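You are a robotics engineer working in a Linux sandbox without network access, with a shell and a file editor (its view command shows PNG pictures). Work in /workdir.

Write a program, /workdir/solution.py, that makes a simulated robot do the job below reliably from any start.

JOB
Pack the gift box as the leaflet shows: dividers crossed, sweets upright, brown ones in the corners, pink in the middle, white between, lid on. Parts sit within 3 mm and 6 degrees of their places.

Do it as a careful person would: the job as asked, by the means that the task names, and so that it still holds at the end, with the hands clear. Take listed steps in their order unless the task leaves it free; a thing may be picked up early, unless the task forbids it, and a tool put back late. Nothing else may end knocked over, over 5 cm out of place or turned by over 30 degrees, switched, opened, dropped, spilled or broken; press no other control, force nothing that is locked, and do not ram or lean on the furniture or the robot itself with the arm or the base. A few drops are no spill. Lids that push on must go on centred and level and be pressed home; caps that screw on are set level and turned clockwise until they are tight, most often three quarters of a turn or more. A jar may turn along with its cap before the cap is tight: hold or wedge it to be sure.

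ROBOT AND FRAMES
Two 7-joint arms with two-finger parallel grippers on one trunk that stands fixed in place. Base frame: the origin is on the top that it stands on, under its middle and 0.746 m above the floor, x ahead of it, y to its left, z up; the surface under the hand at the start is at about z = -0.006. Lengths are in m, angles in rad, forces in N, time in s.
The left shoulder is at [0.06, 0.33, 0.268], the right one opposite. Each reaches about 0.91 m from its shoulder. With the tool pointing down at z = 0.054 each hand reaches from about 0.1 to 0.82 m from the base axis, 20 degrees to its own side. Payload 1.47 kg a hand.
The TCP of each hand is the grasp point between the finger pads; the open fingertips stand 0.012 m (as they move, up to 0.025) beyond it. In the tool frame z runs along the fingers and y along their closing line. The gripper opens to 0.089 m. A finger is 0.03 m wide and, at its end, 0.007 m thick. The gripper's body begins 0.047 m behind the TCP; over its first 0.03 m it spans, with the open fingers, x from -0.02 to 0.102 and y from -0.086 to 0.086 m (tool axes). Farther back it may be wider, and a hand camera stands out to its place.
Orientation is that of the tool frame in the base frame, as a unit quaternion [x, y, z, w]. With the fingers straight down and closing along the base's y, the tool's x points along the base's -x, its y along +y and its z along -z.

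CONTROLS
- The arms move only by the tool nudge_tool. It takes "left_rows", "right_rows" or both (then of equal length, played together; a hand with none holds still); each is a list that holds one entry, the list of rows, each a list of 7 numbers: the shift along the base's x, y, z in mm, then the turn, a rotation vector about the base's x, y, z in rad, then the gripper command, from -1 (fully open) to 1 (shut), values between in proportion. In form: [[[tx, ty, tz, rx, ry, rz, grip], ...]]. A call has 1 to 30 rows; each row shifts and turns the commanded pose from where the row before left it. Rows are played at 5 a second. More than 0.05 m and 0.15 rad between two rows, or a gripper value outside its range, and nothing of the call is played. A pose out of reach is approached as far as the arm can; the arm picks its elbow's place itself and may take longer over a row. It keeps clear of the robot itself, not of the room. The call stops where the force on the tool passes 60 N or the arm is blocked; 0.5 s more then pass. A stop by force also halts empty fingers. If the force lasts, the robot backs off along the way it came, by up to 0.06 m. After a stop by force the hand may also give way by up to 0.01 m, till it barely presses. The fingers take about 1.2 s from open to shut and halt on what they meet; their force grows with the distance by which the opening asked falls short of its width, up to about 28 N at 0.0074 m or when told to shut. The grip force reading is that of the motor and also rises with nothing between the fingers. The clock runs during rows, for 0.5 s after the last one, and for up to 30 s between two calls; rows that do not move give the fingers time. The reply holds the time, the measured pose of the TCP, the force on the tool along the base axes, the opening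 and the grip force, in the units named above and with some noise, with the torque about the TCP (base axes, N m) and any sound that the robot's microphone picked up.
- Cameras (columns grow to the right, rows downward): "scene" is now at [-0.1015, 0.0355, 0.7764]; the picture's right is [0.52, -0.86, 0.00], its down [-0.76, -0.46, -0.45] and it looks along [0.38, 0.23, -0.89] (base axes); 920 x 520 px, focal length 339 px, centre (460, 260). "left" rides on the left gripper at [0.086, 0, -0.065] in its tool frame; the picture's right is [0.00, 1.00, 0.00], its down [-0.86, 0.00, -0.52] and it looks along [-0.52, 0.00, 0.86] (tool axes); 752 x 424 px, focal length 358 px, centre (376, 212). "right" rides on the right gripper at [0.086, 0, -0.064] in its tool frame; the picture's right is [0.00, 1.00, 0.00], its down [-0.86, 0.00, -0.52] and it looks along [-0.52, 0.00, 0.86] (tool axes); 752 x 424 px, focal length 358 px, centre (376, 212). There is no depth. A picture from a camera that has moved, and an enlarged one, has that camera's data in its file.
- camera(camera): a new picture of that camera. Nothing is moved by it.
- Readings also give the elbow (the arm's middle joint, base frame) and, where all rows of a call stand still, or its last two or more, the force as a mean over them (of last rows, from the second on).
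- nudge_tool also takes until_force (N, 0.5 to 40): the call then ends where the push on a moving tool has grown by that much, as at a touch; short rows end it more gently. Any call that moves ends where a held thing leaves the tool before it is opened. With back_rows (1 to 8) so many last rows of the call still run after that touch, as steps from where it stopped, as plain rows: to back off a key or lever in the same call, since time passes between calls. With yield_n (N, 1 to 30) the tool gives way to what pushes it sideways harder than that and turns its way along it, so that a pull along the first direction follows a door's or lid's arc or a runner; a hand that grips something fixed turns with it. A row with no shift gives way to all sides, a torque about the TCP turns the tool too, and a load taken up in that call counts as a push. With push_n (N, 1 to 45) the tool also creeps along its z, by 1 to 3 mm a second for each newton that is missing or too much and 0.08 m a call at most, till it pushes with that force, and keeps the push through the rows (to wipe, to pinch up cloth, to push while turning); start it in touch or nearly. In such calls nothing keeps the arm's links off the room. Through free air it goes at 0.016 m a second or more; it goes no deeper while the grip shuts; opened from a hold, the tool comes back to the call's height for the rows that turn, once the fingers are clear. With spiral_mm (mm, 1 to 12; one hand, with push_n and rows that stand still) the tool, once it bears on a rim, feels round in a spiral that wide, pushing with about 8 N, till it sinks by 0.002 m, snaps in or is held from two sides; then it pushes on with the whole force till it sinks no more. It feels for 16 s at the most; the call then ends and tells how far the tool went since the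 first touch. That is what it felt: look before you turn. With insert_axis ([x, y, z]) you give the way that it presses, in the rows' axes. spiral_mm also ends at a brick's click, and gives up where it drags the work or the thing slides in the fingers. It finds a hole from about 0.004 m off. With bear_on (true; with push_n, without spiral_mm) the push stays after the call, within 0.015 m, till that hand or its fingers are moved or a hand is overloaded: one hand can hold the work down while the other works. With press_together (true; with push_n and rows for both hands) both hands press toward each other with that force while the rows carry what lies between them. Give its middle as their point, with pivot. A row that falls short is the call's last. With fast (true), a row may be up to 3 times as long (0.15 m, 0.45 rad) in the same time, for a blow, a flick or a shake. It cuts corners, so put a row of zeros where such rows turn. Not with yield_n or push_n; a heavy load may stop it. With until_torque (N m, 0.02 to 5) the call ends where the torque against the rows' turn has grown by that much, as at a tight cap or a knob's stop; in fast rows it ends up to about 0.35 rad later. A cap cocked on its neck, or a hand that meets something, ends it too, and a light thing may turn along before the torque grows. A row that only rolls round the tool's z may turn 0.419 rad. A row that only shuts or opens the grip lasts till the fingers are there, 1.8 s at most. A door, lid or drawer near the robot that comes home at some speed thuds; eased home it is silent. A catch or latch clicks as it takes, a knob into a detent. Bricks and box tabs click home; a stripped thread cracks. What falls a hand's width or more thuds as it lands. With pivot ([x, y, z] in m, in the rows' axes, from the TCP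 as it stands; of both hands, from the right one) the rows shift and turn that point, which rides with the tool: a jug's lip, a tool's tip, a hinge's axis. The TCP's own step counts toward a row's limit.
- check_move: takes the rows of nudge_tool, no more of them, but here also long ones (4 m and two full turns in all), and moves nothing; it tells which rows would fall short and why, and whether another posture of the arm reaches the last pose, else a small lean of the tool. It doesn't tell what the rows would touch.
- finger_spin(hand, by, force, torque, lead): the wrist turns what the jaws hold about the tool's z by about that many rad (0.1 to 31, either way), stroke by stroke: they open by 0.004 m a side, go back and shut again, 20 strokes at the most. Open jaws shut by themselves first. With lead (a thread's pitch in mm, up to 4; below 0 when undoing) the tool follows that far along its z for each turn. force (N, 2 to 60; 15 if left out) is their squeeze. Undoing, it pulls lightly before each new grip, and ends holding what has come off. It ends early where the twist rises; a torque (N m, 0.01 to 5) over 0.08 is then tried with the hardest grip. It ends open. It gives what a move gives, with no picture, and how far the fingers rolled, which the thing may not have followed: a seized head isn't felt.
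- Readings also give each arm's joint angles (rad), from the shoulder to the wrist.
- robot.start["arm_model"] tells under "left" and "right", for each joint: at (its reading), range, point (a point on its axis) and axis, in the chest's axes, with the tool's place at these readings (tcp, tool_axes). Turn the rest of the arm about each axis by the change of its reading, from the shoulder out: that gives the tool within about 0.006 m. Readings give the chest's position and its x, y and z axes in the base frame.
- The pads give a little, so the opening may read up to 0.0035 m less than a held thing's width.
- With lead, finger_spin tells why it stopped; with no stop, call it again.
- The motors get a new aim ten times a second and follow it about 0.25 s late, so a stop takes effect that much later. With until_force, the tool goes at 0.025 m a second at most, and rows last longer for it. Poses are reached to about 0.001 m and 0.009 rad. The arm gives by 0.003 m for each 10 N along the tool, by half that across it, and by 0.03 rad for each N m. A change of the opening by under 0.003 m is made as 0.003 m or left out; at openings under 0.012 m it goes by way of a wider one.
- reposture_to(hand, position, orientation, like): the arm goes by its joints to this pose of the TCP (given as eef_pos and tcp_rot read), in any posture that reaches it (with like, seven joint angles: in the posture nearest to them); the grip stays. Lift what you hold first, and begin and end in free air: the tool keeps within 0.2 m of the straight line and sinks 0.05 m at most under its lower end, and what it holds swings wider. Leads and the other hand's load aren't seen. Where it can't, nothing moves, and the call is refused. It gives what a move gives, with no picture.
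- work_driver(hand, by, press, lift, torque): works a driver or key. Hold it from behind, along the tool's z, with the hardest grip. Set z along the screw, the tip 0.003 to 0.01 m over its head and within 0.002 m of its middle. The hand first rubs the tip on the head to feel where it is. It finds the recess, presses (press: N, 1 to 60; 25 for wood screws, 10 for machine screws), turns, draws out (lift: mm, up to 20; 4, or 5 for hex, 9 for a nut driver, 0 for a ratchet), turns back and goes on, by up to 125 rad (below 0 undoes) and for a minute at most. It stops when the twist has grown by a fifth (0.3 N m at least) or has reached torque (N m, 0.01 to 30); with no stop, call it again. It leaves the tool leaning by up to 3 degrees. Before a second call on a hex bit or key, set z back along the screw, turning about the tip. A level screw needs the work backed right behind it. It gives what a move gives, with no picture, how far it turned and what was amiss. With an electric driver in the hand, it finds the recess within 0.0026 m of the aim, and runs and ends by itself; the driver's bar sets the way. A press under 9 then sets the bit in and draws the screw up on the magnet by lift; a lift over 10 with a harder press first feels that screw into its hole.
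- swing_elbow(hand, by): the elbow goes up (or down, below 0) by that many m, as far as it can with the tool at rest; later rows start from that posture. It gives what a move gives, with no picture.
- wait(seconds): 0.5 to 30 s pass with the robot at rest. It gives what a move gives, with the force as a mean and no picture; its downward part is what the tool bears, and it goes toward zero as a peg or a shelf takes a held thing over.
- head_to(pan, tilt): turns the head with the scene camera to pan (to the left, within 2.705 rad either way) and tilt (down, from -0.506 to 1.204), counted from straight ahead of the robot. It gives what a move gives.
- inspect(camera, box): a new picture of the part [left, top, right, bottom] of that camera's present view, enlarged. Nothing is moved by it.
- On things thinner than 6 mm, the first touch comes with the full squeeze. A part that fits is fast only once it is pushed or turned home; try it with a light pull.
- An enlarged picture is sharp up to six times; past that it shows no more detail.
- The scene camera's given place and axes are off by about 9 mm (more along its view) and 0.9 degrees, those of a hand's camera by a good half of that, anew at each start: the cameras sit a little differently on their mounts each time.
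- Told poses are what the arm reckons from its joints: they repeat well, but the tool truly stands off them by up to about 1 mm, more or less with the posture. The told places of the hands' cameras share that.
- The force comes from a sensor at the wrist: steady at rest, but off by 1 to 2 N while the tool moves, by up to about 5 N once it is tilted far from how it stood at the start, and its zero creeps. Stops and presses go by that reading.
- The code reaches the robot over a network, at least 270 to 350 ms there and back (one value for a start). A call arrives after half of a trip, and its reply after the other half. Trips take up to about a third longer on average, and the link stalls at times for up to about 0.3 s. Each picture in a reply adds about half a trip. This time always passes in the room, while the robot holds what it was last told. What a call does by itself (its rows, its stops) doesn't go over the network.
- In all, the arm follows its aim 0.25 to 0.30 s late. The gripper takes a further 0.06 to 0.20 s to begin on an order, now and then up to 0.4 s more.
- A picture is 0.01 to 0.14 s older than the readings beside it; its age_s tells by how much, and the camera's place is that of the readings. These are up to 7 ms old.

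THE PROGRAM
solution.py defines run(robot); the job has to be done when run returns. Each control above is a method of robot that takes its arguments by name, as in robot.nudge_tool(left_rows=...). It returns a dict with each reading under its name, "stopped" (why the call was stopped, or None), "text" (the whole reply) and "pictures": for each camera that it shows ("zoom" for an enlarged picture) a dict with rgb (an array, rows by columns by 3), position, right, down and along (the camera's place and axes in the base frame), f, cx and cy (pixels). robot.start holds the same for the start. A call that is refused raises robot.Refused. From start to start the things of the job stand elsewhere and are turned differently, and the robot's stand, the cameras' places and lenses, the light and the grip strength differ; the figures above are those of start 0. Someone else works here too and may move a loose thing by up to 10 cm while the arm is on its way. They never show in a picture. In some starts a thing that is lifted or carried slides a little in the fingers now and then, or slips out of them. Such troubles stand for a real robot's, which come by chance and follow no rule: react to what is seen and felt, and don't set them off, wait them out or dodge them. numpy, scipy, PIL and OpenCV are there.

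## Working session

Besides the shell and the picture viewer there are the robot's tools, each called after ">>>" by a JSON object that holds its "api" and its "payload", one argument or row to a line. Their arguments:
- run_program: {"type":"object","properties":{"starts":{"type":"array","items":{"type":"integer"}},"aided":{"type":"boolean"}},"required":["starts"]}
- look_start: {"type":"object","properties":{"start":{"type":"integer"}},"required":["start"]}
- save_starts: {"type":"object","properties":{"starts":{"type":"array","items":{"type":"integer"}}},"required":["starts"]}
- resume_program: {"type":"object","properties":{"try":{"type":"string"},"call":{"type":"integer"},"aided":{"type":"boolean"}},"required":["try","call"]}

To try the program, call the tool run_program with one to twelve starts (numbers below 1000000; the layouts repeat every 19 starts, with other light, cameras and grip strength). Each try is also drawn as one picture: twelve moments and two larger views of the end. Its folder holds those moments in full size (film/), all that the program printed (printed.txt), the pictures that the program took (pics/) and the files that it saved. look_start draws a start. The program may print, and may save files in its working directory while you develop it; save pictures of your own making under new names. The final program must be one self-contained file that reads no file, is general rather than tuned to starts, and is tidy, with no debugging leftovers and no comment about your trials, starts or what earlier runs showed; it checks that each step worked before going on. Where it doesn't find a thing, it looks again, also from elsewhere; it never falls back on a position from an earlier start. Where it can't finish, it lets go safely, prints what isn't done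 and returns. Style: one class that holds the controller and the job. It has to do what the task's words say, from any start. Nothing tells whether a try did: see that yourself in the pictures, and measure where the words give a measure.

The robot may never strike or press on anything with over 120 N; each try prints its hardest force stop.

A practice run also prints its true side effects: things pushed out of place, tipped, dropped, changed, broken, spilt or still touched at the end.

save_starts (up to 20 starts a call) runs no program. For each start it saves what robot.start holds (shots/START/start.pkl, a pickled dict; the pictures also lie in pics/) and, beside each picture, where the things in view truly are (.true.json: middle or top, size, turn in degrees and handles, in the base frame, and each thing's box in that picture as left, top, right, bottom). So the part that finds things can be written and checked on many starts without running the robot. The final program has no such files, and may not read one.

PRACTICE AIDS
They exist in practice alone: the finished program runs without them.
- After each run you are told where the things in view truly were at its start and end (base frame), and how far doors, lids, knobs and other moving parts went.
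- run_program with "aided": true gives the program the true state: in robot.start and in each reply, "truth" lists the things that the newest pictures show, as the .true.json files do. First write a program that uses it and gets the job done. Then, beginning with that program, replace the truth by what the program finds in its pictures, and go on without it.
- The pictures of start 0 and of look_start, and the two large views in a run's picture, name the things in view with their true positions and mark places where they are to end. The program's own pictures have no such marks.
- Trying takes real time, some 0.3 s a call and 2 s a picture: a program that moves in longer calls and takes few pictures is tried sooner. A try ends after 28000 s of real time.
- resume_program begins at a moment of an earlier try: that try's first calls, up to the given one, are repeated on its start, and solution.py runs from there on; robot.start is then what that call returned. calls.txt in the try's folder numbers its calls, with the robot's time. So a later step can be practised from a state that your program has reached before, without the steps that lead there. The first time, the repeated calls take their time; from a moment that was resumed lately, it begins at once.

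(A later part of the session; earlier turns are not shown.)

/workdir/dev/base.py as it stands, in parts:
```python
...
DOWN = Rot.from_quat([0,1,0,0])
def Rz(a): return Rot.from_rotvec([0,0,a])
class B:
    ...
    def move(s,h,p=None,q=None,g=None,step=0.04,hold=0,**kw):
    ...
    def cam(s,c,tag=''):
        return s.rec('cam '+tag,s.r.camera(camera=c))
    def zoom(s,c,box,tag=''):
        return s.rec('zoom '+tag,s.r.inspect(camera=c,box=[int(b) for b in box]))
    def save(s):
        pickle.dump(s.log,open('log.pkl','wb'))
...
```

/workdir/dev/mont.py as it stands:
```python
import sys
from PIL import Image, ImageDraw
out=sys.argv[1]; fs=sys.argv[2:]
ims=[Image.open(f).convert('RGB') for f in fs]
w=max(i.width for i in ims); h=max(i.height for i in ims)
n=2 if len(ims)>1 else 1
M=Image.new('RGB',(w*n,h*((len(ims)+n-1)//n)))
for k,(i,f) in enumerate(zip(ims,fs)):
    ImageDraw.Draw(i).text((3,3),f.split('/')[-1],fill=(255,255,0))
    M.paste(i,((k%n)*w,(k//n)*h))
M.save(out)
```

View /workdir/pics/a.png

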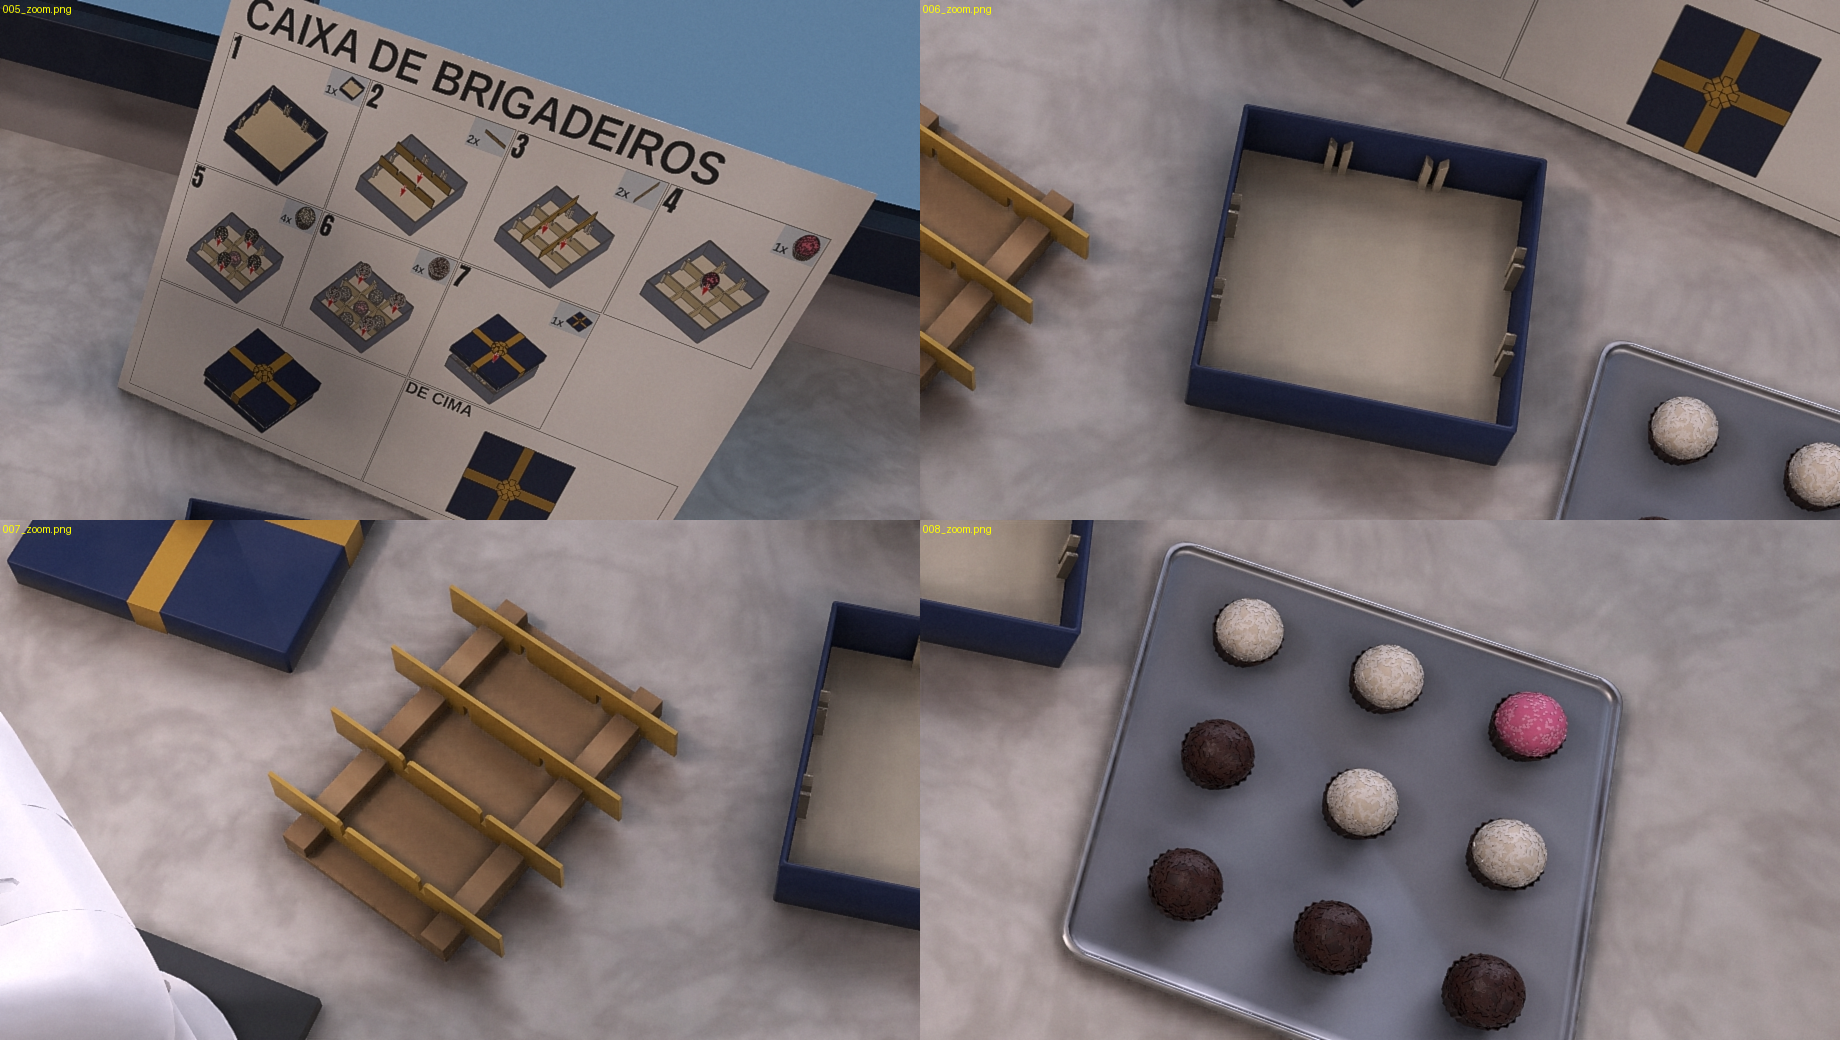

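View /workdir/pics/b.png

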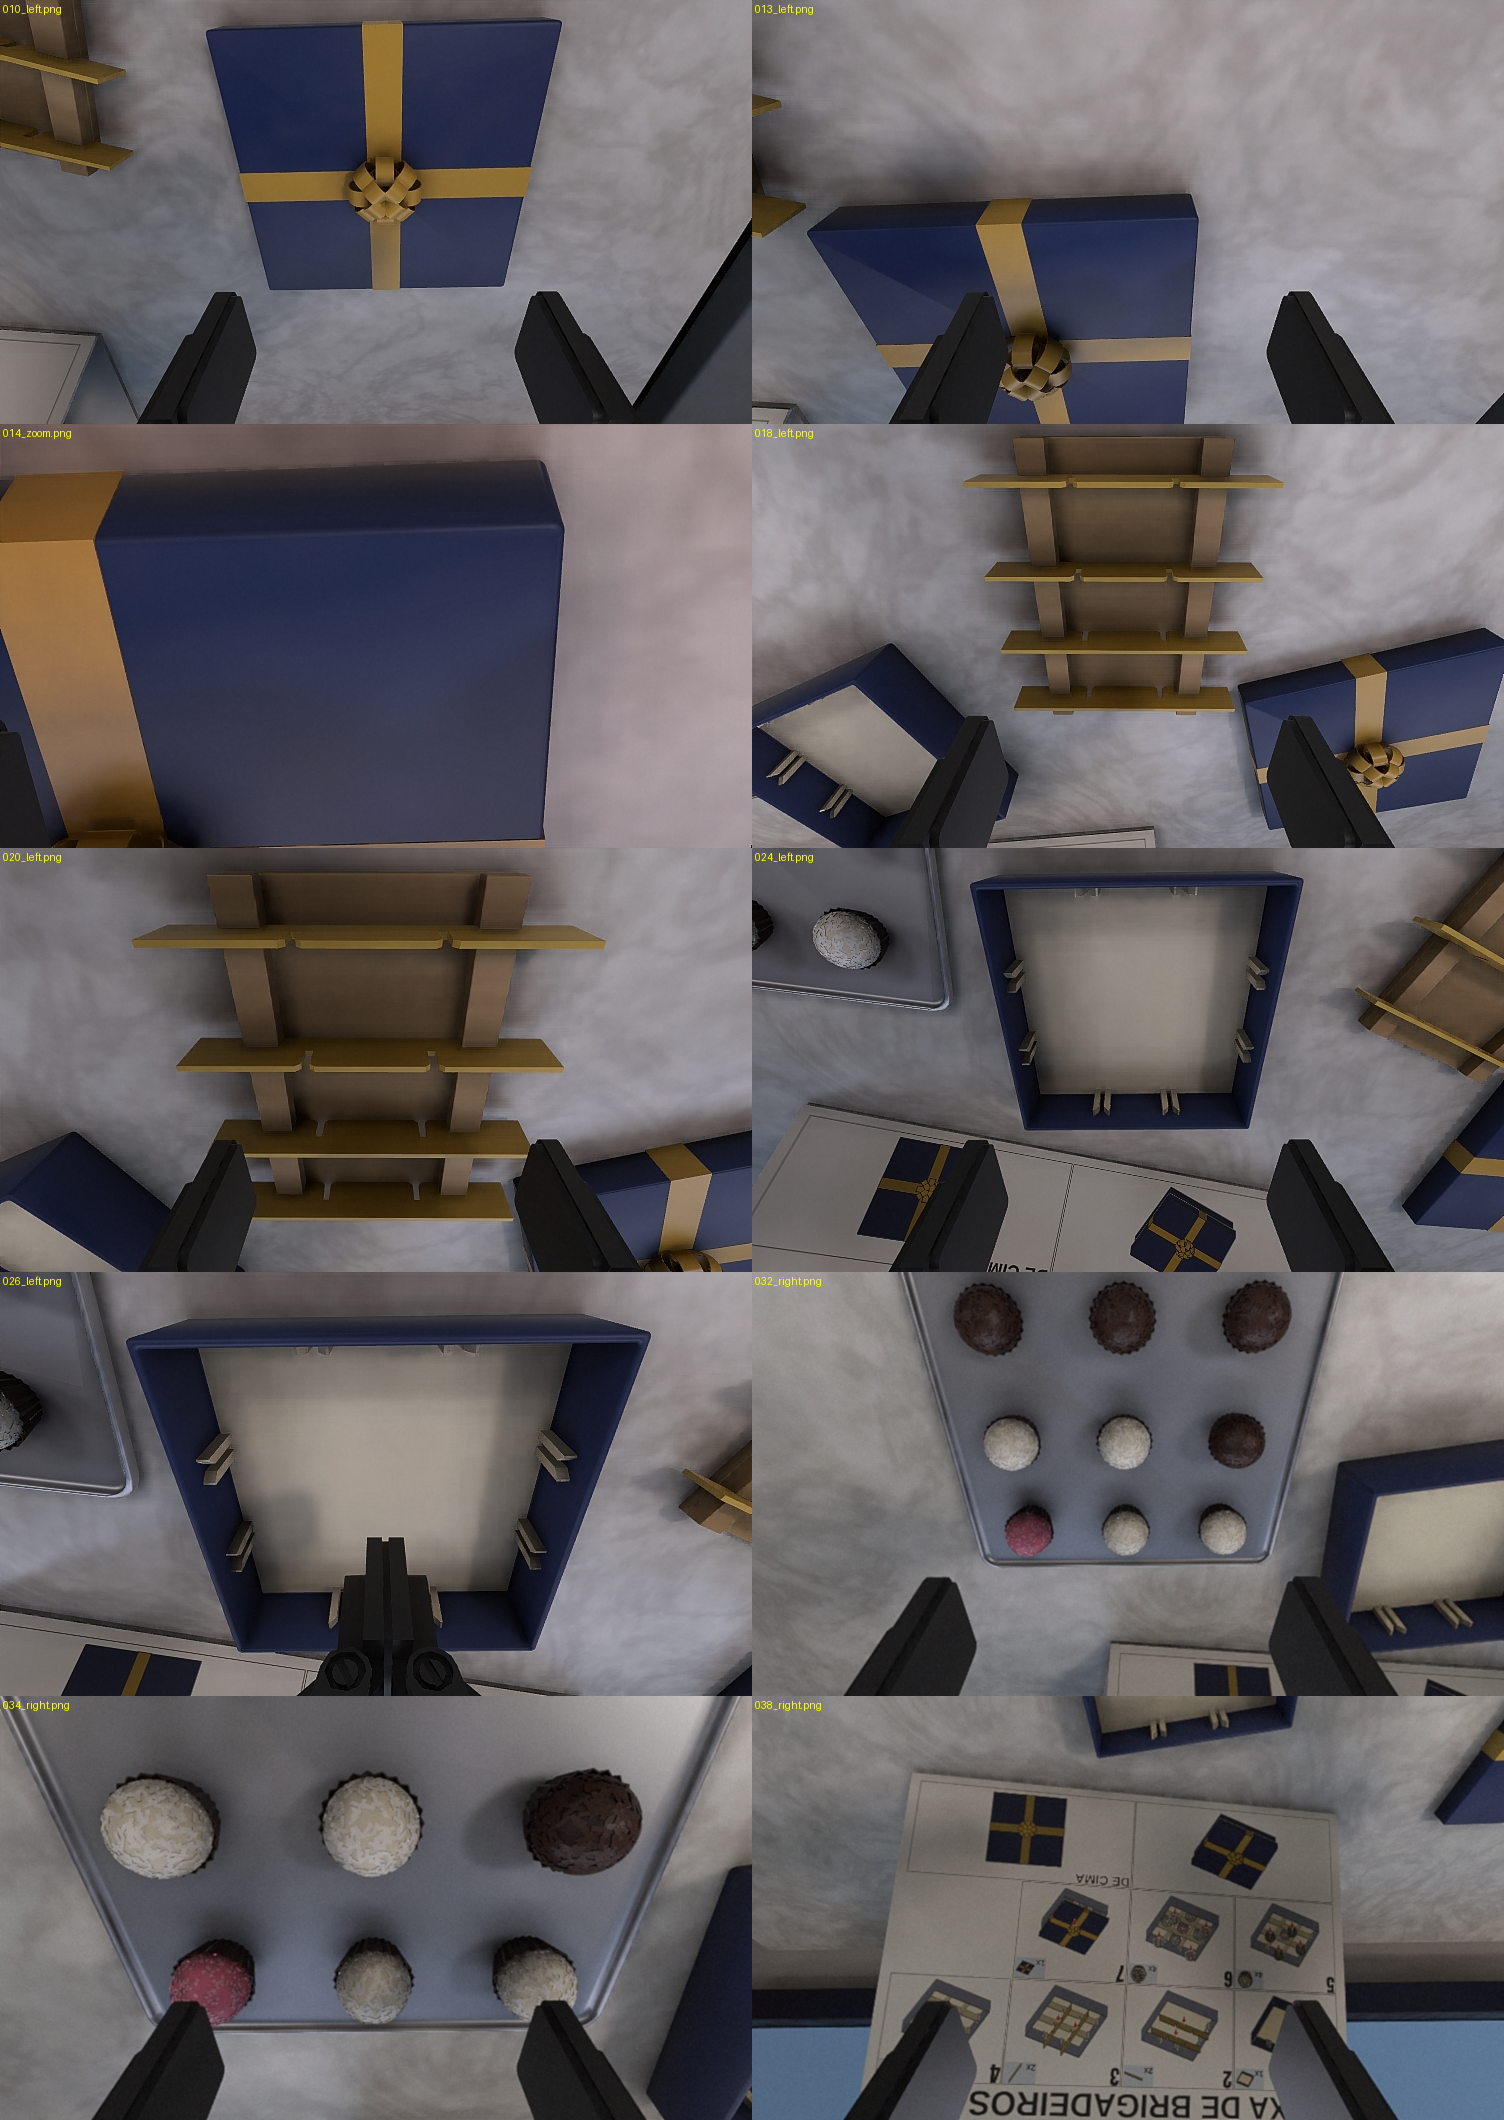

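```bash
cd /workdir; cat dev/base.py > solution.py; cat >> solution.py <<'EOF'
def G(w): return float(np.clip(1-2*w/0.0888,-1,1))
def run(robot):
    b=B(robot)
    th={}
    for t in robot.start['truth']: th.setdefault(t['name'],[]).append(t)
    bc=np.array(th['gift box'][0]['centre']); by=np.radians(th['gift box'][0]['yaw']+90)
    z0=th['gift box'][0]['foot_top_z'][0]
    b.move('right',[0.40,-0.30,0.30])
    def view(yaw,z,dx=0,dy=0,tilt=(0,0)):
        R=Rz(by+np.radians(yaw))
        b.move('left',np.r_[bc[:2],z0+z]+R.apply([dx,dy,0]),R*Rot.from_rotvec([tilt[0],tilt[1],0])*DOWN,hold=2)
        r=b.cam('left'); print([t for t in r.get('truth',[]) if t['name']=='gift box'], list(r.keys()))
    view(0,0.22); view(0,0.15); view(0,0.09); view(0,0.15,0,0.06); view(0,0.15,-0.03,-0.06)
    view(45,0.15); view(90,0.15); view(90,0.09); 
    b.zoom('left',[140,130,290,215]); b.zoom('left',[460,130,610,215]);b.zoom('left',[300,280,450,365])
    view(90,0.15); view(135,0.15); view(180,0.15); view(90,0.15)
    view(90,0.15,0.03,0,(0,0.3)); view(90,0.15,0,-0.04,(0.3,0)); view(90,0.15,0,0.04,(-0.3,0))
    view(90,0.15)
    R=Rz(by+np.pi/2)*DOWN
    for w in (0.0888,0.06,0.045,0.03,0.015,0.0):
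        b.move('left',[bc[0],bc[1],z0+0.035],R,g=G(w),hold=5)
        b.cam('left','fingers')
        r=b.move('left',[bc[0],bc[1],z0+0.005],step=0.0012,until_force=4)
        r=robot.wait(seconds=0.6); print('TOUCH',w,r['left_eef_pos'],r['left_ft_force'],r['left_opening'])
        b.p['left']=np.array(r['left_eef_pos'])
        b.move('left',[bc[0],bc[1],z0+0.035],R)
    print(b.last['text'])
    b.move('left',[bc[0],bc[1],0.2],R)
    b.move('left',[0.35,0.0,0.16],DOWN,g=G(0.03))
    # look at the left fingers from the right hand
    b.move('left',[0.30,0.0,0.12],Rz(np.pi/2)*DOWN)
    b.move('right',[0.30,-0.20,0.2],Rz(0)*DOWN)
    r=robot.reposture_to(hand='right',position=[0.30,-0.2,0.2],orientation=list(map(float,(Rz(np.pi/2)*DOWN).as_quat())))
    print(r['text']); b.p['right']=np.array(r['right_eef_pos']); b.q['right']=Rot.from_quat(r['right_tcp_rot'])
    b.move('right',[0.30,-0.07,0.12],Rz(np.pi/2)*Rot.from_rotvec([0,-0.7,0])*DOWN,hold=2); b.cam('right','side')
    b.zoom('right',[226,200,526,370])
    b.move('left',g=1,hold=6); b.cam('right','side')
    b.save()
EOF
```

```text
(no output)
```

>>> {"api": "run_program", "payload": {
  "starts": [6],
  "aided": true
}}

```text
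start 6: the program ran to its end; ended at 113 s after 76 calls; force stops 0; side effects: none; picture: runs/003_start6/film.png
truly, at the start (base frame, m): gift box middle [0.271, 0.011, 0.019], turned -106.0 degrees; gold divider middle [0.191, 0.21, 0.016], turned -93.0 degrees; gold divider middle [0.236, 0.208, 0.016], turned -93.0 degrees; gold divider middle [0.281, 0.205, 0.016], turned -93.0 degrees; gold divider middle [0.326, 0.202, 0.016], turned -93.0 degrees; chocolate sweet middle [0.19, -0.175, 0.019], turned 148.0 degrees; chocolate sweet middle [0.194, -0.239, 0.019], turned -165.0 degrees; chocolate sweet middle [0.197, -0.303, 0.019], turned -118.0 degrees; chocolate sweet middle [0.254, -0.172, 0.019], turned -71.0 degrees; coconut sweet middle [0.258, -0.235, 0.019], turned -24.0 degrees; coconut sweet middle [0.261, -0.299, 0.019], turned 23.0 degrees; coconut sweet middle [0.318, -0.168, 0.019], turned 70.0 degrees; coconut sweet middle [0.322, -0.232, 0.019], turned 117.0 degrees; strawberry sweet middle [0.325, -0.296, 0.019], turned 164.0 degrees; gift box lid middle [0.325, 0.459, 0.02], turned -175.0 degrees; leaflet middle [0.553, -0.078, 0.132], turned -83.0 degrees
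truly, at the end (base frame, m): gift box middle [0.271, 0.011, 0.019], turned -106.0 degrees; gold divider middle [0.191, 0.21, 0.016], turned -93.0 degrees; gold divider middle [0.236, 0.208, 0.016], turned -93.0 degrees; gold divider middle [0.281, 0.205, 0.016], turned -93.0 degrees; gold divider middle [0.326, 0.202, 0.016], turned -93.0 degrees; chocolate sweet middle [0.19, -0.175, 0.019], turned 148.0 degrees; chocolate sweet middle [0.194, -0.239, 0.019], turned -165.0 degrees; chocolate sweet middle [0.197, -0.303, 0.019], turned -118.0 degrees; chocolate sweet middle [0.254, -0.172, 0.019], turned -71.0 degrees; coconut sweet middle [0.258, -0.235, 0.019], turned -24.0 degrees; coconut sweet middle [0.261, -0.299, 0.019], turned 23.0 degrees; coconut sweet middle [0.318, -0.168, 0.019], turned 70.0 degrees; coconut sweet middle [0.322, -0.232, 0.019], turned 117.0 degrees; strawberry sweet middle [0.325, -0.296, 0.019], turned 164.0 degrees; gift box lid middle [0.325, 0.459, 0.02], turned -175.0 degrees; steel sweet tray middle [0.258, -0.235, 0.003], turned -87.0 degrees
ool got 89.5 []
TOUCH 0.0 [0.271, 0.0106, 0.0277] [0.0, -0.2, 0.2] 0.0
move left [0.271 0.011 0.034] -> [0.2704, 0.011, 0.0341] [-0.602, 0.799, 0.0, 0.001] [0.0, -0.3, 0.1] 0.0 22.3 None 92.0 []
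time_s: 92.0
left_eef_pos: [0.2704, 0.011, 0.0341]
left_tcp_rot: [-0.602, 0.799, 0.0, 0.001]
left_ft_force: [0.0, -0.3, 0.1]
left_moment: [0.05, -0.01, 0.0]
left_opening: 0.0
left_grasp_force: 22.3
left_joint angles: [0.545, 0.124, 0.428, 2.567, -0.117, 0.464, -0.777]
left_elbow: [0.1201, 0.268, 0.5529]
right_eef_pos: [0.4, -0.2996, 0.2995]
right_tcp_rot: [-0.001, 1.0, -0.001, -0.001]
right_ft_force: [0.0, 0.0, 0.0]
right_moment: [0.02, 0.01, 0.0]
right_opening: 0.0888
right_grasp_force: 0.1
right_joint angles: [1.37, -0.897, -0.862, 2.229, -0.635, 1.593, -2.417]
right_elbow: [0.058, -0.5411, 0.4781]
left joints allow a turn about the tool's z of: [2.967, -3.84]
chest position: [0.0001, 0.0, 0.268]
chest axes: [[1.0, 0.0, 0.0], [0.0, 1.0, 0.0], [0.0, 0.0, 1.0]]
head pan, tilt: [0.136, 1.033]
move left [0.271 0.011 0.2  ] -> [0.2696, 0.0115, 0.2002] [-0.602, 0.799, -0.001, 0.0] [-0.1, -0.2, 0.1] 0.0 22.7 None 93.8 []
move left [0.35 0.   0.16] -> [0.3503, 0.0005, 0.1597] [0.002, 1.0, 0.002, -0.001] [0.1, -0.2, 0.1] 0.03 0.1 None 96.7 []
move left [0.3  0.   0.12] -> [0.2991, 0.0003, 0.1202] [-0.706, 0.708, 0.002, 0.001] [0.0, -0.3, 0.5] 0.03 0.0 None 99.9 []
move right [ 0.3 -0.2  0.2] -> [0.2996, -0.199, 0.1997] [-0.001, 1.0, -0.002, 0.0] [0.1, -0.1, -0.2] 0.0888 0.1 None 101.7 []
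time_s: 106.4
left_eef_pos: [0.2991, 0.0002, 0.1202]
left_tcp_rot: [-0.706, 0.708, 0.002, 0.0]
left_ft_force: [0.0, -0.2, 0.3]
left_moment: [0.03, -0.01, 0.01]
left_opening: 0.03
left_grasp_force: 0.2
left_joint angles: [0.585, -0.044, 0.358, 2.424, 0.023, 0.763, -0.649]
left_elbow: [0.0801, 0.2952, 0.563]
right_eef_pos: [0.3002, -0.2003, 0.1994]
right_tcp_rot: [-0.706, 0.708, 0.0, 0.001]
right_ft_force: [0.0, 0.0, -0.1]
right_moment: [0.02, 0.01, 0.01]
right_opening: 0.0888
right_grasp_force: 0.0
right_joint angles: [-0.815, -1.367, 0.927, 2.618, 0.911, 1.689, 1.173]
right_elbow: [-0.1021, -0.0969, 0.358]
chest position: [0.0001, 0.0, 0.268]
chest axes: [[1.0, 0.0, 0.0], [0.0, 1.0, 0.0], [0.0, 0.0, 1.0]]
head pan, tilt: [0.136, 1.033]
move right [ 0.3  -0.07  0.12] -> [0.3005, -0.072, 0.1216] [-0.663, 0.665, 0.242, 0.244] [1.0, -2.8, 3.9] 0.0888 0.1 None 109.1 []
move left [0.3  0.   0.12] -> [0.2986, 0.0036, 0.1162] [-0.706, 0.708, 0.005, 0.003] [-0.5, 4.4, -4.7] 0.0 22.3 None 112.8 []
```

```bash
cd /workdir; grep -v "^\[{" runs/003_start6/printed.txt | cut -c1-260 | head -56; grep "^\[{" runs/003_start6/printed.txt | head -1; P=runs/003_start6/pics; ls $P/*.png | xargs -n1 basename | tr '\n' ' '
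```

```text
move right [ 0.4 -0.3  0.3] -> [0.4, -0.2994, 0.2995] [-0.001, 1.0, 0.0, 0.0] [0.1, 0.1, 0.0] 0.0888 0.1 None 1.1 []
move left [0.271 0.011 0.219] -> [0.2713, 0.011, 0.219] [0.137, 0.991, 0.0, -0.003] [-0.1, -0.1, 0.0] 0.0888 0.0 None 3.5 []
move left [0.271 0.011 0.149] -> [0.2714, 0.0105, 0.1493] [0.138, 0.99, 0.001, -0.003] [-0.1, -0.1, 0.1] 0.0888 0.1 None 5.6 []
move left [0.271 0.011 0.089] -> [0.2716, 0.0105, 0.0895] [0.138, 0.99, 0.001, -0.003] [-0.1, 0.1, 0.0] 0.0888 0.1 None 7.7 []
move left [0.2875 0.0687 0.149 ] -> [0.2879, 0.0683, 0.1493] [0.138, 0.99, 0.0, -0.001] [-0.2, -0.1, -0.2] 0.0888 0.0 None 9.9 []
move left [ 0.2256 -0.0384  0.149 ] -> [0.2257, -0.0387, 0.1493] [0.138, 0.99, 0.0, -0.001] [0.1, -0.3, 0.0] 0.0888 0.1 None 12.4 []
move left [0.271 0.011 0.149] -> [0.2716, 0.0112, 0.1494] [-0.248, 0.969, -0.001, -0.002] [-0.1, -0.2, -0.1] 0.0888 0.0 None 15.2 []
move left [0.271 0.011 0.149] -> [0.2717, 0.0103, 0.1489] [-0.602, 0.799, -0.001, -0.001] [0.0, -0.2, 0.0] 0.0888 0.0 None 18.1 []
move left [0.271 0.011 0.089] -> [0.2712, 0.0103, 0.0893] [-0.601, 0.799, -0.001, -0.001] [0.0, -0.2, -0.1] 0.0888 0.0 None 20.1 []
move left [0.271 0.011 0.149] -> [0.271, 0.0103, 0.149] [-0.601, 0.799, -0.001, -0.001] [-0.1, -0.1, -0.3] 0.0888 0.0 None 23.6 []
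move left [0.271 0.011 0.149] -> [0.2715, 0.0106, 0.1496] [0.862, -0.507, 0.001, 0.002] [-0.2, -0.3, -0.2] 0.0888 0.1 None 26.4 []
move left [0.271 0.011 0.149] -> [0.2711, 0.0103, 0.1492] [0.99, -0.14, 0.001, 0.001] [-0.2, -0.1, -0.2] 0.0888 0.1 None 29.3 []
move left [0.271 0.011 0.149] -> [0.2709, 0.0103, 0.1491] [-0.6, 0.8, -0.001, -0.001] [-0.3, -0.2, -0.1] 0.0888 0.1 None 33.4 []
move left [0.2793 0.0398 0.149 ] -> [0.2799, 0.0388, 0.1492] [-0.594, 0.791, -0.089, -0.119] [-0.1, -0.3, -0.1] 0.0888 0.1 None 35.6 []
move left [ 0.3095 -0.      0.149 ] -> [0.3104, -0.0007, 0.1495] [-0.594, 0.791, 0.119, -0.087] [-0.3, -0.2, -0.1] 0.0888 0.1 None 38.1 []
move left [0.2325 0.022  0.149 ] -> [0.2325, 0.0211, 0.1495] [-0.596, 0.789, -0.12, 0.091] [0.1, -0.1, -0.1] 0.0888 0.0 None 40.8 []
move left [0.271 0.011 0.149] -> [0.2713, 0.0101, 0.1492] [-0.601, 0.799, -0.003, 0.001] [-0.2, -0.2, -0.1] 0.0888 0.0 None 43.1 []
move left [0.271 0.011 0.034] -> [0.2712, 0.0099, 0.0349] [-0.602, 0.799, 0.001, 0.0] [-0.1, -0.2, 0.0] 0.0888 0.0 None 46.0 []
move left [0.271 0.011 0.004] -> [0.2712, 0.0097, 0.0154] [-0.602, 0.799, 0.0, 0.001] [-0.1, -0.3, 0.1] 0.0888 0.8 stopped in row 19 (left hand): the force on the tool changed by as much as was asked; the commanded pose now lies on the row's line, as far along
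TOUCH 0.0888 [0.2712, 0.0097, 0.0154] [-0.1, -0.2, 0.3] 0.0888
move left [0.271 0.011 0.034] -> [0.2709, 0.0119, 0.0338] [-0.602, 0.799, 0.001, 0.0] [-0.2, -0.3, -0.1] 0.0888 0.1 None 53.3 []
move left [0.271 0.011 0.034] -> [0.271, 0.0115, 0.0338] [-0.602, 0.799, 0.001, 0.0] [0.0, -0.3, -0.1] 0.0601 0.0 None 55.9 []
move left [0.271 0.011 0.004] -> [0.2712, 0.0109, 0.0243] [-0.602, 0.799, 0.0, 0.001] [0.0, -0.1, 0.6] 0.0601 0.1 stopped in row 10 (left hand): the force on the tool changed by as much as was asked; the commanded pose now lies on the row's line, as far along 
TOUCH 0.06 [0.2712, 0.0109, 0.0243] [0.2, -0.3, 0.5] 0.0601
move left [0.271 0.011 0.034] -> [0.2701, 0.011, 0.0339] [-0.602, 0.799, 0.0, 0.001] [0.1, -0.3, -0.1] 0.0601 0.0 None 61.7 []
move left [0.271 0.011 0.034] -> [0.2701, 0.012, 0.034] [-0.602, 0.799, 0.0, 0.001] [0.0, -0.1, 0.0] 0.0449 0.0 None 64.1 []
move left [0.271 0.011 0.004] -> [0.2711, 0.0108, 0.0267] [-0.602, 0.799, 0.0, 0.001] [-0.2, 0.5, 2.2] 0.0449 0.0 stopped in row 9 (left hand): the force on the tool changed by as much as was asked; the commanded pose now lies on the row's line, as far along a
TOUCH 0.045 [0.2709, 0.0119, 0.0268] [0.1, -0.5, 0.3] 0.0449
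move left [0.271 0.011 0.034] -> [0.2712, 0.0107, 0.034] [-0.602, 0.799, 0.0, 0.001] [0.0, -0.4, -0.1] 0.0449 0.1 None 69.5 []
move left [0.271 0.011 0.034] -> [0.2712, 0.0108, 0.0339] [-0.602, 0.799, 0.0, 0.001] [0.0, -0.5, -0.2] 0.03 0.0 None 72.0 []
move left [0.271 0.011 0.004] -> [0.2713, 0.0107, 0.0282] [-0.602, 0.799, 0.0, 0.001] [-0.1, 0.4, 2.3] 0.03 0.2 stopped in row 7 (left hand): the force on the tool changed by as much as was asked; the commanded pose now lies on the row's line, as far along as 
TOUCH 0.03 [0.2712, 0.0107, 0.0282] [0.1, -0.3, 0.2] 0.03
move left [0.271 0.011 0.034] -> [0.2707, 0.0112, 0.0333] [-0.602, 0.799, 0.001, 0.0] [0.0, -0.4, 0.0] 0.03 0.1 None 77.0 []
move left [0.271 0.011 0.034] -> [0.2709, 0.0111, 0.0334] [-0.602, 0.799, 0.0, 0.001] [-0.1, -0.4, 0.0] 0.0148 0.0 None 79.4 []
move left [0.271 0.011 0.004] -> [0.2712, 0.0107, 0.0284] [-0.602, 0.799, 0.0, 0.001] [0.1, -0.5, 0.1] 0.0148 0.0 stopped in row 7 (left hand): the force on the tool changed by as much as was asked; the commanded pose now lies on the row's line, as far along a
TOUCH 0.015 [0.2712, 0.0108, 0.0284] [0.0, -0.4, 0.2] 0.0148
move left [0.271 0.011 0.034] -> [0.2705, 0.0109, 0.0344] [-0.602, 0.799, 0.0, 0.001] [0.0, -0.5, -0.2] 0.0148 0.0 None 84.4 []
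move left [0.271 0.011 0.034] -> [0.2706, 0.0109, 0.0343] [-0.602, 0.799, 0.0, 0.001] [0.0, -0.4, -0.1] 0.0 22.5 None 86.8 []
move left [0.271 0.011 0.004] -> [0.2709, 0.0107, 0.0278] [-0.602, 0.799, 0.001, 0.0] [-0.1, -0.3, 0.3] 0.0 23.1 stopped in row 7 (left hand): the force on the tool changed by as much as was asked; the commanded pose now lies on the row's line, as far along as
TOUCH 0.0 [0.271, 0.0106, 0.0277] [0.0, -0.2, 0.2] 0.0
move left [0.271 0.011 0.034] -> [0.2704, 0.011, 0.0341] [-0.602, 0.799, 0.0, 0.001] [0.0, -0.3, 0.1] 0.0 22.3 None 92.0 []
time_s: 92.0
left_eef_pos: [0.2704, 0.011, 0.0341]
left_tcp_rot: [-0.602, 0.799, 0.0, 0.001]
left_ft_force: [0.0, -0.3, 0.1]
left_moment: [0.05, -0.01, 0.0]
left_opening: 0.0
left_grasp_force: 22.3
left_joint angles: [0.545, 0.124, 0.428, 2.567, -0.117, 0.464, -0.777]
left_elbow: [0.1201, 0.268, 0.5529]
right_eef_pos: [0.4, -0.2996, 0.2995]
right_tcp_rot: [-0.001, 1.0, -0.001, -0.001]
right_ft_force: [0.0, 0.0, 0.0]
right_moment: [0.02, 0.01, 0.0]
right_opening: 0.0888
right_grasp_force: 0.1
[{'name': 'gift box', 'centre': [0.271, 0.011, 0.019], 'size': [0.15, 0.15, 0.04], 'yaw': -106.0, 'tilt': 0, 'foot_top_z': [-0.001, 0.039]}] ['stopped', 'text', 'taken', 'truth', 'pictures']
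000_left.png 000_right.png 000_scene.png 003_left.png 006_left.png 008_left.png 010_left.png 013_left.png 015_left.png 018_left.png 020_left.png 021_zoom.png 022_zoom.png 023_zoom.png 026_left.png 028_left.png 031_left.png 033_left.png 036_left.png 038_left.png 041_left.png 043_left.png 046_left.png 052_left.png 058_left.png 065_left.png 071_left.png 078_left.png 091_right.png 092_zoom.png 095_right.png 
```

```bash
cd /workdir; grep -m1 "stopped in" runs/003_start6/printed.txt; P=runs/003_start6/pics; python dev/mont.py pics/a.png $P/02[0-3]*.png $P/065*.png $P/09*.png
```

```text
move left [0.271 0.011 0.004] -> [0.2712, 0.0097, 0.0154] [-0.602, 0.799, 0.0, 0.001] [-0.1, -0.3, 0.1] 0.0888 0.8 stopped in row 19 (left hand): the force on the tool changed by as much as was asked; the commanded pose now lies on the row's line, as far along as the tool got 50.9 []
```

View /workdir/pics/a.png

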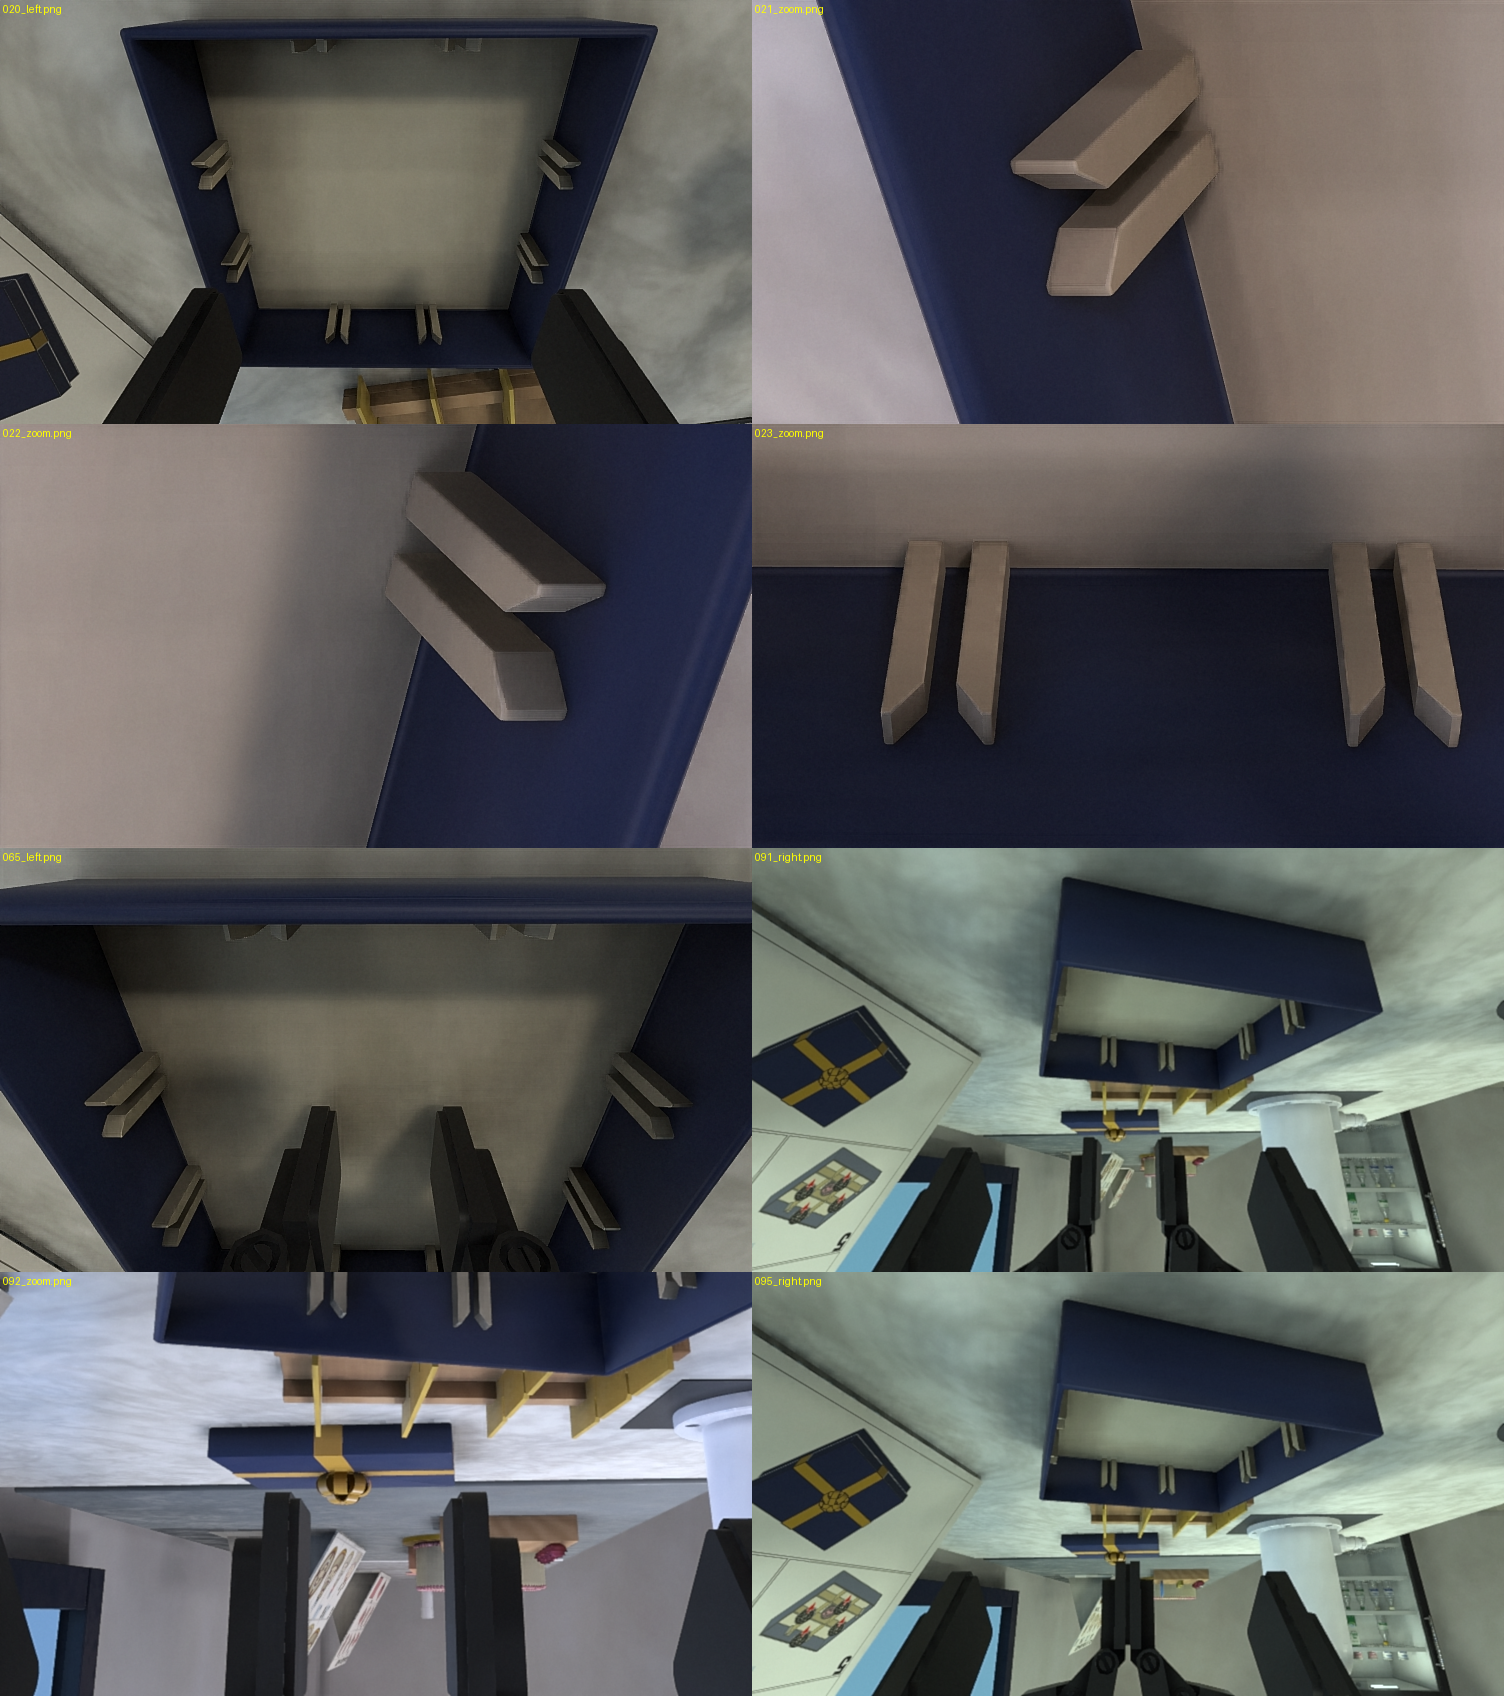

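```bash
cd /workdir; cat > dev/ba.py <<'EOF'
import pickle, numpy as np, cv2, sys
from scipy.spatial.transform import Rotation as Rot
from scipy.optimize import least_squares
from scipy.ndimage import map_coordinates, gaussian_filter1d
np.set_printoptions(precision=2,suppress=True,linewidth=160)
log=pickle.load(open(sys.argv[1]+'/log.pkl','rb'))
V=[];last=None
for tag,r in log:
    if tag=='move': last=r
    elif 'left' in r['pictures']:
        p=r['pictures']['left']; R=np.array([p['right'],p['down'],p['along']]).T
        Q=Rot.from_quat(last['left_tcp_rot']); t=np.array(last['left_eef_pos'])
        if __name__=='__main__': print(tag,Q.inv().apply(p['position']-t)*1000,(Q.inv()*Rot.from_matrix(R)).as_euler('zyx',degrees=True),r['taken'] if 'taken' in r else '')
        V.append(dict(p=p,R=Rot.from_matrix(R).as_matrix(),t=p['position'],tag=tag,tcp=t,Q=Q))
def cam(v,c): return v['R']@Rot.from_rotvec(c[3:6]).as_matrix(), v['t']+v['R']@c[:3]
def proj(v,c,P,k=(0,0)):
    R,t=cam(v,c); d=(P-t)@R; x=d[:,:2]/d[:,2:]
    x=x*(1+k[0]+k[1]*(x**2).sum(1,keepdims=True))
    return x*v['p']['f']+[v['p']['cx']-.5,v['p']['cy']-.5]
S=np.linspace(-.92,.92,24)
def model(b,g):
    # b x,y,z,yaw ; g: outer half, inner half, floor z
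    P=[];D=[];N=[];K=[]
    for k in range(4):
        a=b[3]+k*np.pi/2; n=np.array([np.cos(a),np.sin(a),0]); d=np.array([-n[1],n[0],0])
        for kind,(h,z) in enumerate([(g[0],.04),(g[0],0),(g[1],g[2]),(g[1],.04)]):
            P.append(b[:3]+n*h+np.outer(S*h,d)+[0,0,z]); D+= [d]*len(S); N+=[n]*len(S); K+=[kind]*len(S)
    return np.vstack(P),np.array(D),np.array(N),np.array(K)
def match(v,c,b,g,k,rng):
    P,D,N,K=model(b,g); R,t=cam(v,c)
    front=((t-P)*N).sum(1)>0
    vis=np.where((K==0)|(K==2),~front,front)
    u=proj(v,c,P,k); d=proj(v,c,P+D*1e-3,k)-u; d/=np.linalg.norm(d,axis=1,keepdims=True); n=np.c_[-d[:,1],d[:,0]]
    o=proj(v,c,P+N*1e-3*np.where(K<2,1,-1)[:,None],k)-u; n*=np.sign((o*n).sum(1))[:,None]
    im=v['p']['rgb'].astype(float); F=(im[...,0]+im[...,1])/2
    s=np.arange(-rng-3,rng+3.01,.25); pts=u[:,None]+s[None,:,None]*n[:,None]
    pr=sum(map_coordinates(F,[pts[...,1]+j*d[:,1:2],pts[...,0]+j*d[:,0:1]],order=3,mode='nearest') for j in(-2,0,2))/3
    gr=gaussian_filter1d(pr,3,axis=1,order=1)*4; gr[:,:12]=0; gr[:,-12:]=0
    i=gr.argmax(1).clip(1,len(s)-2); a=np.arange(len(i)); g0,g1,g2=gr[a,i-1],gr[a,i],gr[a,i+1]
    off=s[i]+.25*.5*(g0-g2)/(g0-2*g1+g2-1e-9)
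    ok=vis&(g1>5)&(u>4).all(1)&(u[:,0]<748)&(u[:,1]<420)
    return ok,u+off[:,None]*n,n,K
b0=np.array(eval(sys.argv[2]));b0[3]=np.radians(b0[3])
x=np.r_[np.zeros(6),b0,.072,.003,0,0]
VV=[v for v in V if v['tag']=='cam ']
for it,rng in enumerate((20,10,4,2,2)):
    M=[match(v,x[:6],x[6:10],[.075,*x[10:12]],x[12:],rng) for v in VV]
    def res(x,sp=False):
        P=model(x[6:10],[.075,*x[10:12]])[0]
        r=[((proj(v,x[:6],P[ok],x[12:])-u[ok])*n[ok]).sum(1) for v,(ok,u,n,K) in zip(VV,M)]
        return r if sp else np.concatenate(r+[(x[10:]-[.072,.003,0,0])*(1e5 if it<2 else 0)])
    x=least_squares(res,x,loss='cauchy',f_scale=rng/6,x_scale=1e-3).x
print('cam',x[:3]*1000,np.degrees(x[3:6]),'box',x[6:9]*1000,np.degrees(x[9]),'geom',x[10:12]*1000,'k',x[12:]*1000)
for v,r,m in zip(VV,res(x,True),M):
    ok,u,n,K=m
    def r1(y):
        P=model(x[6:10]+y,[.075,*x[10:12]])[0]; return ((proj(v,x[:6],P[ok],x[12:])-u[ok])*n[ok]).sum(1)
    y=least_squares(r1,np.zeros(4),loss='cauchy',f_scale=.3,x_scale=1e-3).x
    rr=r1(y)
    print(len(r),'%.2f %.2f'%(np.median(abs(r)),np.median(abs(rr))),y[:3]*1000,'%.2f'%np.degrees(y[3]),np.array([np.median(rr[K[ok]==k]) if (K[ok]==k).any() else np.nan for k in range(4)]))
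pickle.dump((x,V),open('dev/ba.pkl','wb'))
EOF
python dev/ba.py runs/003_start6 "[.271,.011,-.001,-106]"
```

```text
cam  [ 86.06  -1.66 -63.79] [ 90.23 -31.08  -0.13] 
cam  [ 85.96  -1.38 -63.87] [ 90.08 -31.09  -0.07] 
cam  [ 85.91  -1.57 -63.67] [ 90.11 -31.12  -0.08] 
cam  [ 86.09  -1.17 -64.03] [ 90.15 -30.98  -0.08] 
cam  [ 85.76  -1.6  -63.83] [ 90.12 -30.99  -0.07] 
cam  [ 85.86  -1.64 -63.62] [ 90.18 -31.18  -0.1 ] 
cam  [ 85.73  -1.37 -63.86] [ 90.16 -31.26  -0.06] 
cam  [ 85.75  -1.41 -63.86] [ 90.05 -31.27  -0.13] 
cam  [ 86.14  -1.52 -63.86] [ 90.05 -31.25  -0.11] 
cam  [ 85.99  -1.37 -63.78] [ 90.2  -31.41   0.17] 
cam  [ 85.92  -1.64 -63.91] [ 90.15 -31.28   0.17] 
cam  [ 85.88  -1.9  -63.66] [ 89.92 -31.22  -0.19] 
cam  [ 86.02  -1.74 -63.64] [ 90.02 -31.26  -0.23] 
cam  [ 85.64  -1.34 -63.78] [ 90.01 -31.2   -0.24] 
cam  [ 85.9   -2.03 -63.84] [ 90.08 -31.31  -0.15] 
cam  [ 85.69  -1.45 -63.92] [ 90.1  -31.28  -0.16] 
cam fingers [ 85.73  -1.42 -63.51] [ 90.09 -31.32  -0.06] 
cam fingers [ 85.92  -1.48 -63.61] [ 90.09 -31.31  -0.07] 
cam fingers [ 85.84  -1.85 -63.73] [ 90.09 -31.27  -0.22] 
cam fingers [ 85.79  -1.31 -63.84] [ 90.07 -31.28  -0.21] 
cam fingers [ 85.73  -1.5  -63.84] [ 90.07 -31.28  -0.21] 
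cam fingers [ 85.71  -1.6  -63.64] [ 90.08 -31.28  -0.21] 
cam [0.11 2.3  5.78] [-0.19 -0.73 -0.11] box [271.    11.56  -0.44] -106.10788421294677 geom [71.67  4.54] k [-9.38 -5.35]
186 0.51 0.12 [-0.58  0.16 -0.03] -0.09 [-0.06  0.42 -0.08  0.21]
179 0.25 0.15 [ 0.07 -0.04 -0.31] -0.02 [-0.01  1.16 -0.03 -0.08]
134 0.57 0.14 [ 0.64 -0.36 -0.33] -0.06 [-0.03 -0.07 -0.05  3.53]
179 0.33 0.23 [-0.09 -0.05 -0.27] -0.04 [-0.05  0.32 -0.06 -0.06]
170 0.24 0.18 [ 0.09  0.18 -0.27] -0.06 [-0.05 -0.01 -0.03 -0.17]
149 0.22 0.14 [ 0.29  0.14 -0.22] -0.08 [-0.01   nan -0.02   nan]
173 0.25 0.09 [ 0.08 -0.18  0.27] 0.00 [ 0.01  0.25 -0.01  0.67]
154 0.39 0.29 [-0.02  0.2   0.02] -0.03 [ 0.05 -0.01  0.11  0.95]
176 0.23 0.10 [-0.06 -0.38  0.09] 0.00 [-0.01  0.61 -0.01  0.56]
152 0.17 0.13 [ 0.09 -0.11  0.26] 0.02 [-0.01   nan -0.05   nan]
174 0.20 0.17 [-0.02 -0.09  0.18] 0.01 [-0.07  1.01 -0.05  1.35]
174 0.28 0.11 [ 0.05 -0.23 -0.06] -0.02 [ 0.    1.22 -0.04  0.43]
184 0.16 0.08 [-0.06 -0.02 -0.2 ] 0.02 [-0.03   nan -0.06   nan]
180 0.45 0.14 [ 0.28 -0.22  0.59] -0.00 [0.01 0.76 0.02 0.28]
170 0.19 0.17 [-0.08 -0.2   0.02] -0.05 [0.02 1.86 0.07 0.31]
174 0.29 0.12 [-0.03  0.14  0.2 ] -0.02 [ 0.01  1.07 -0.02  0.66]
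```

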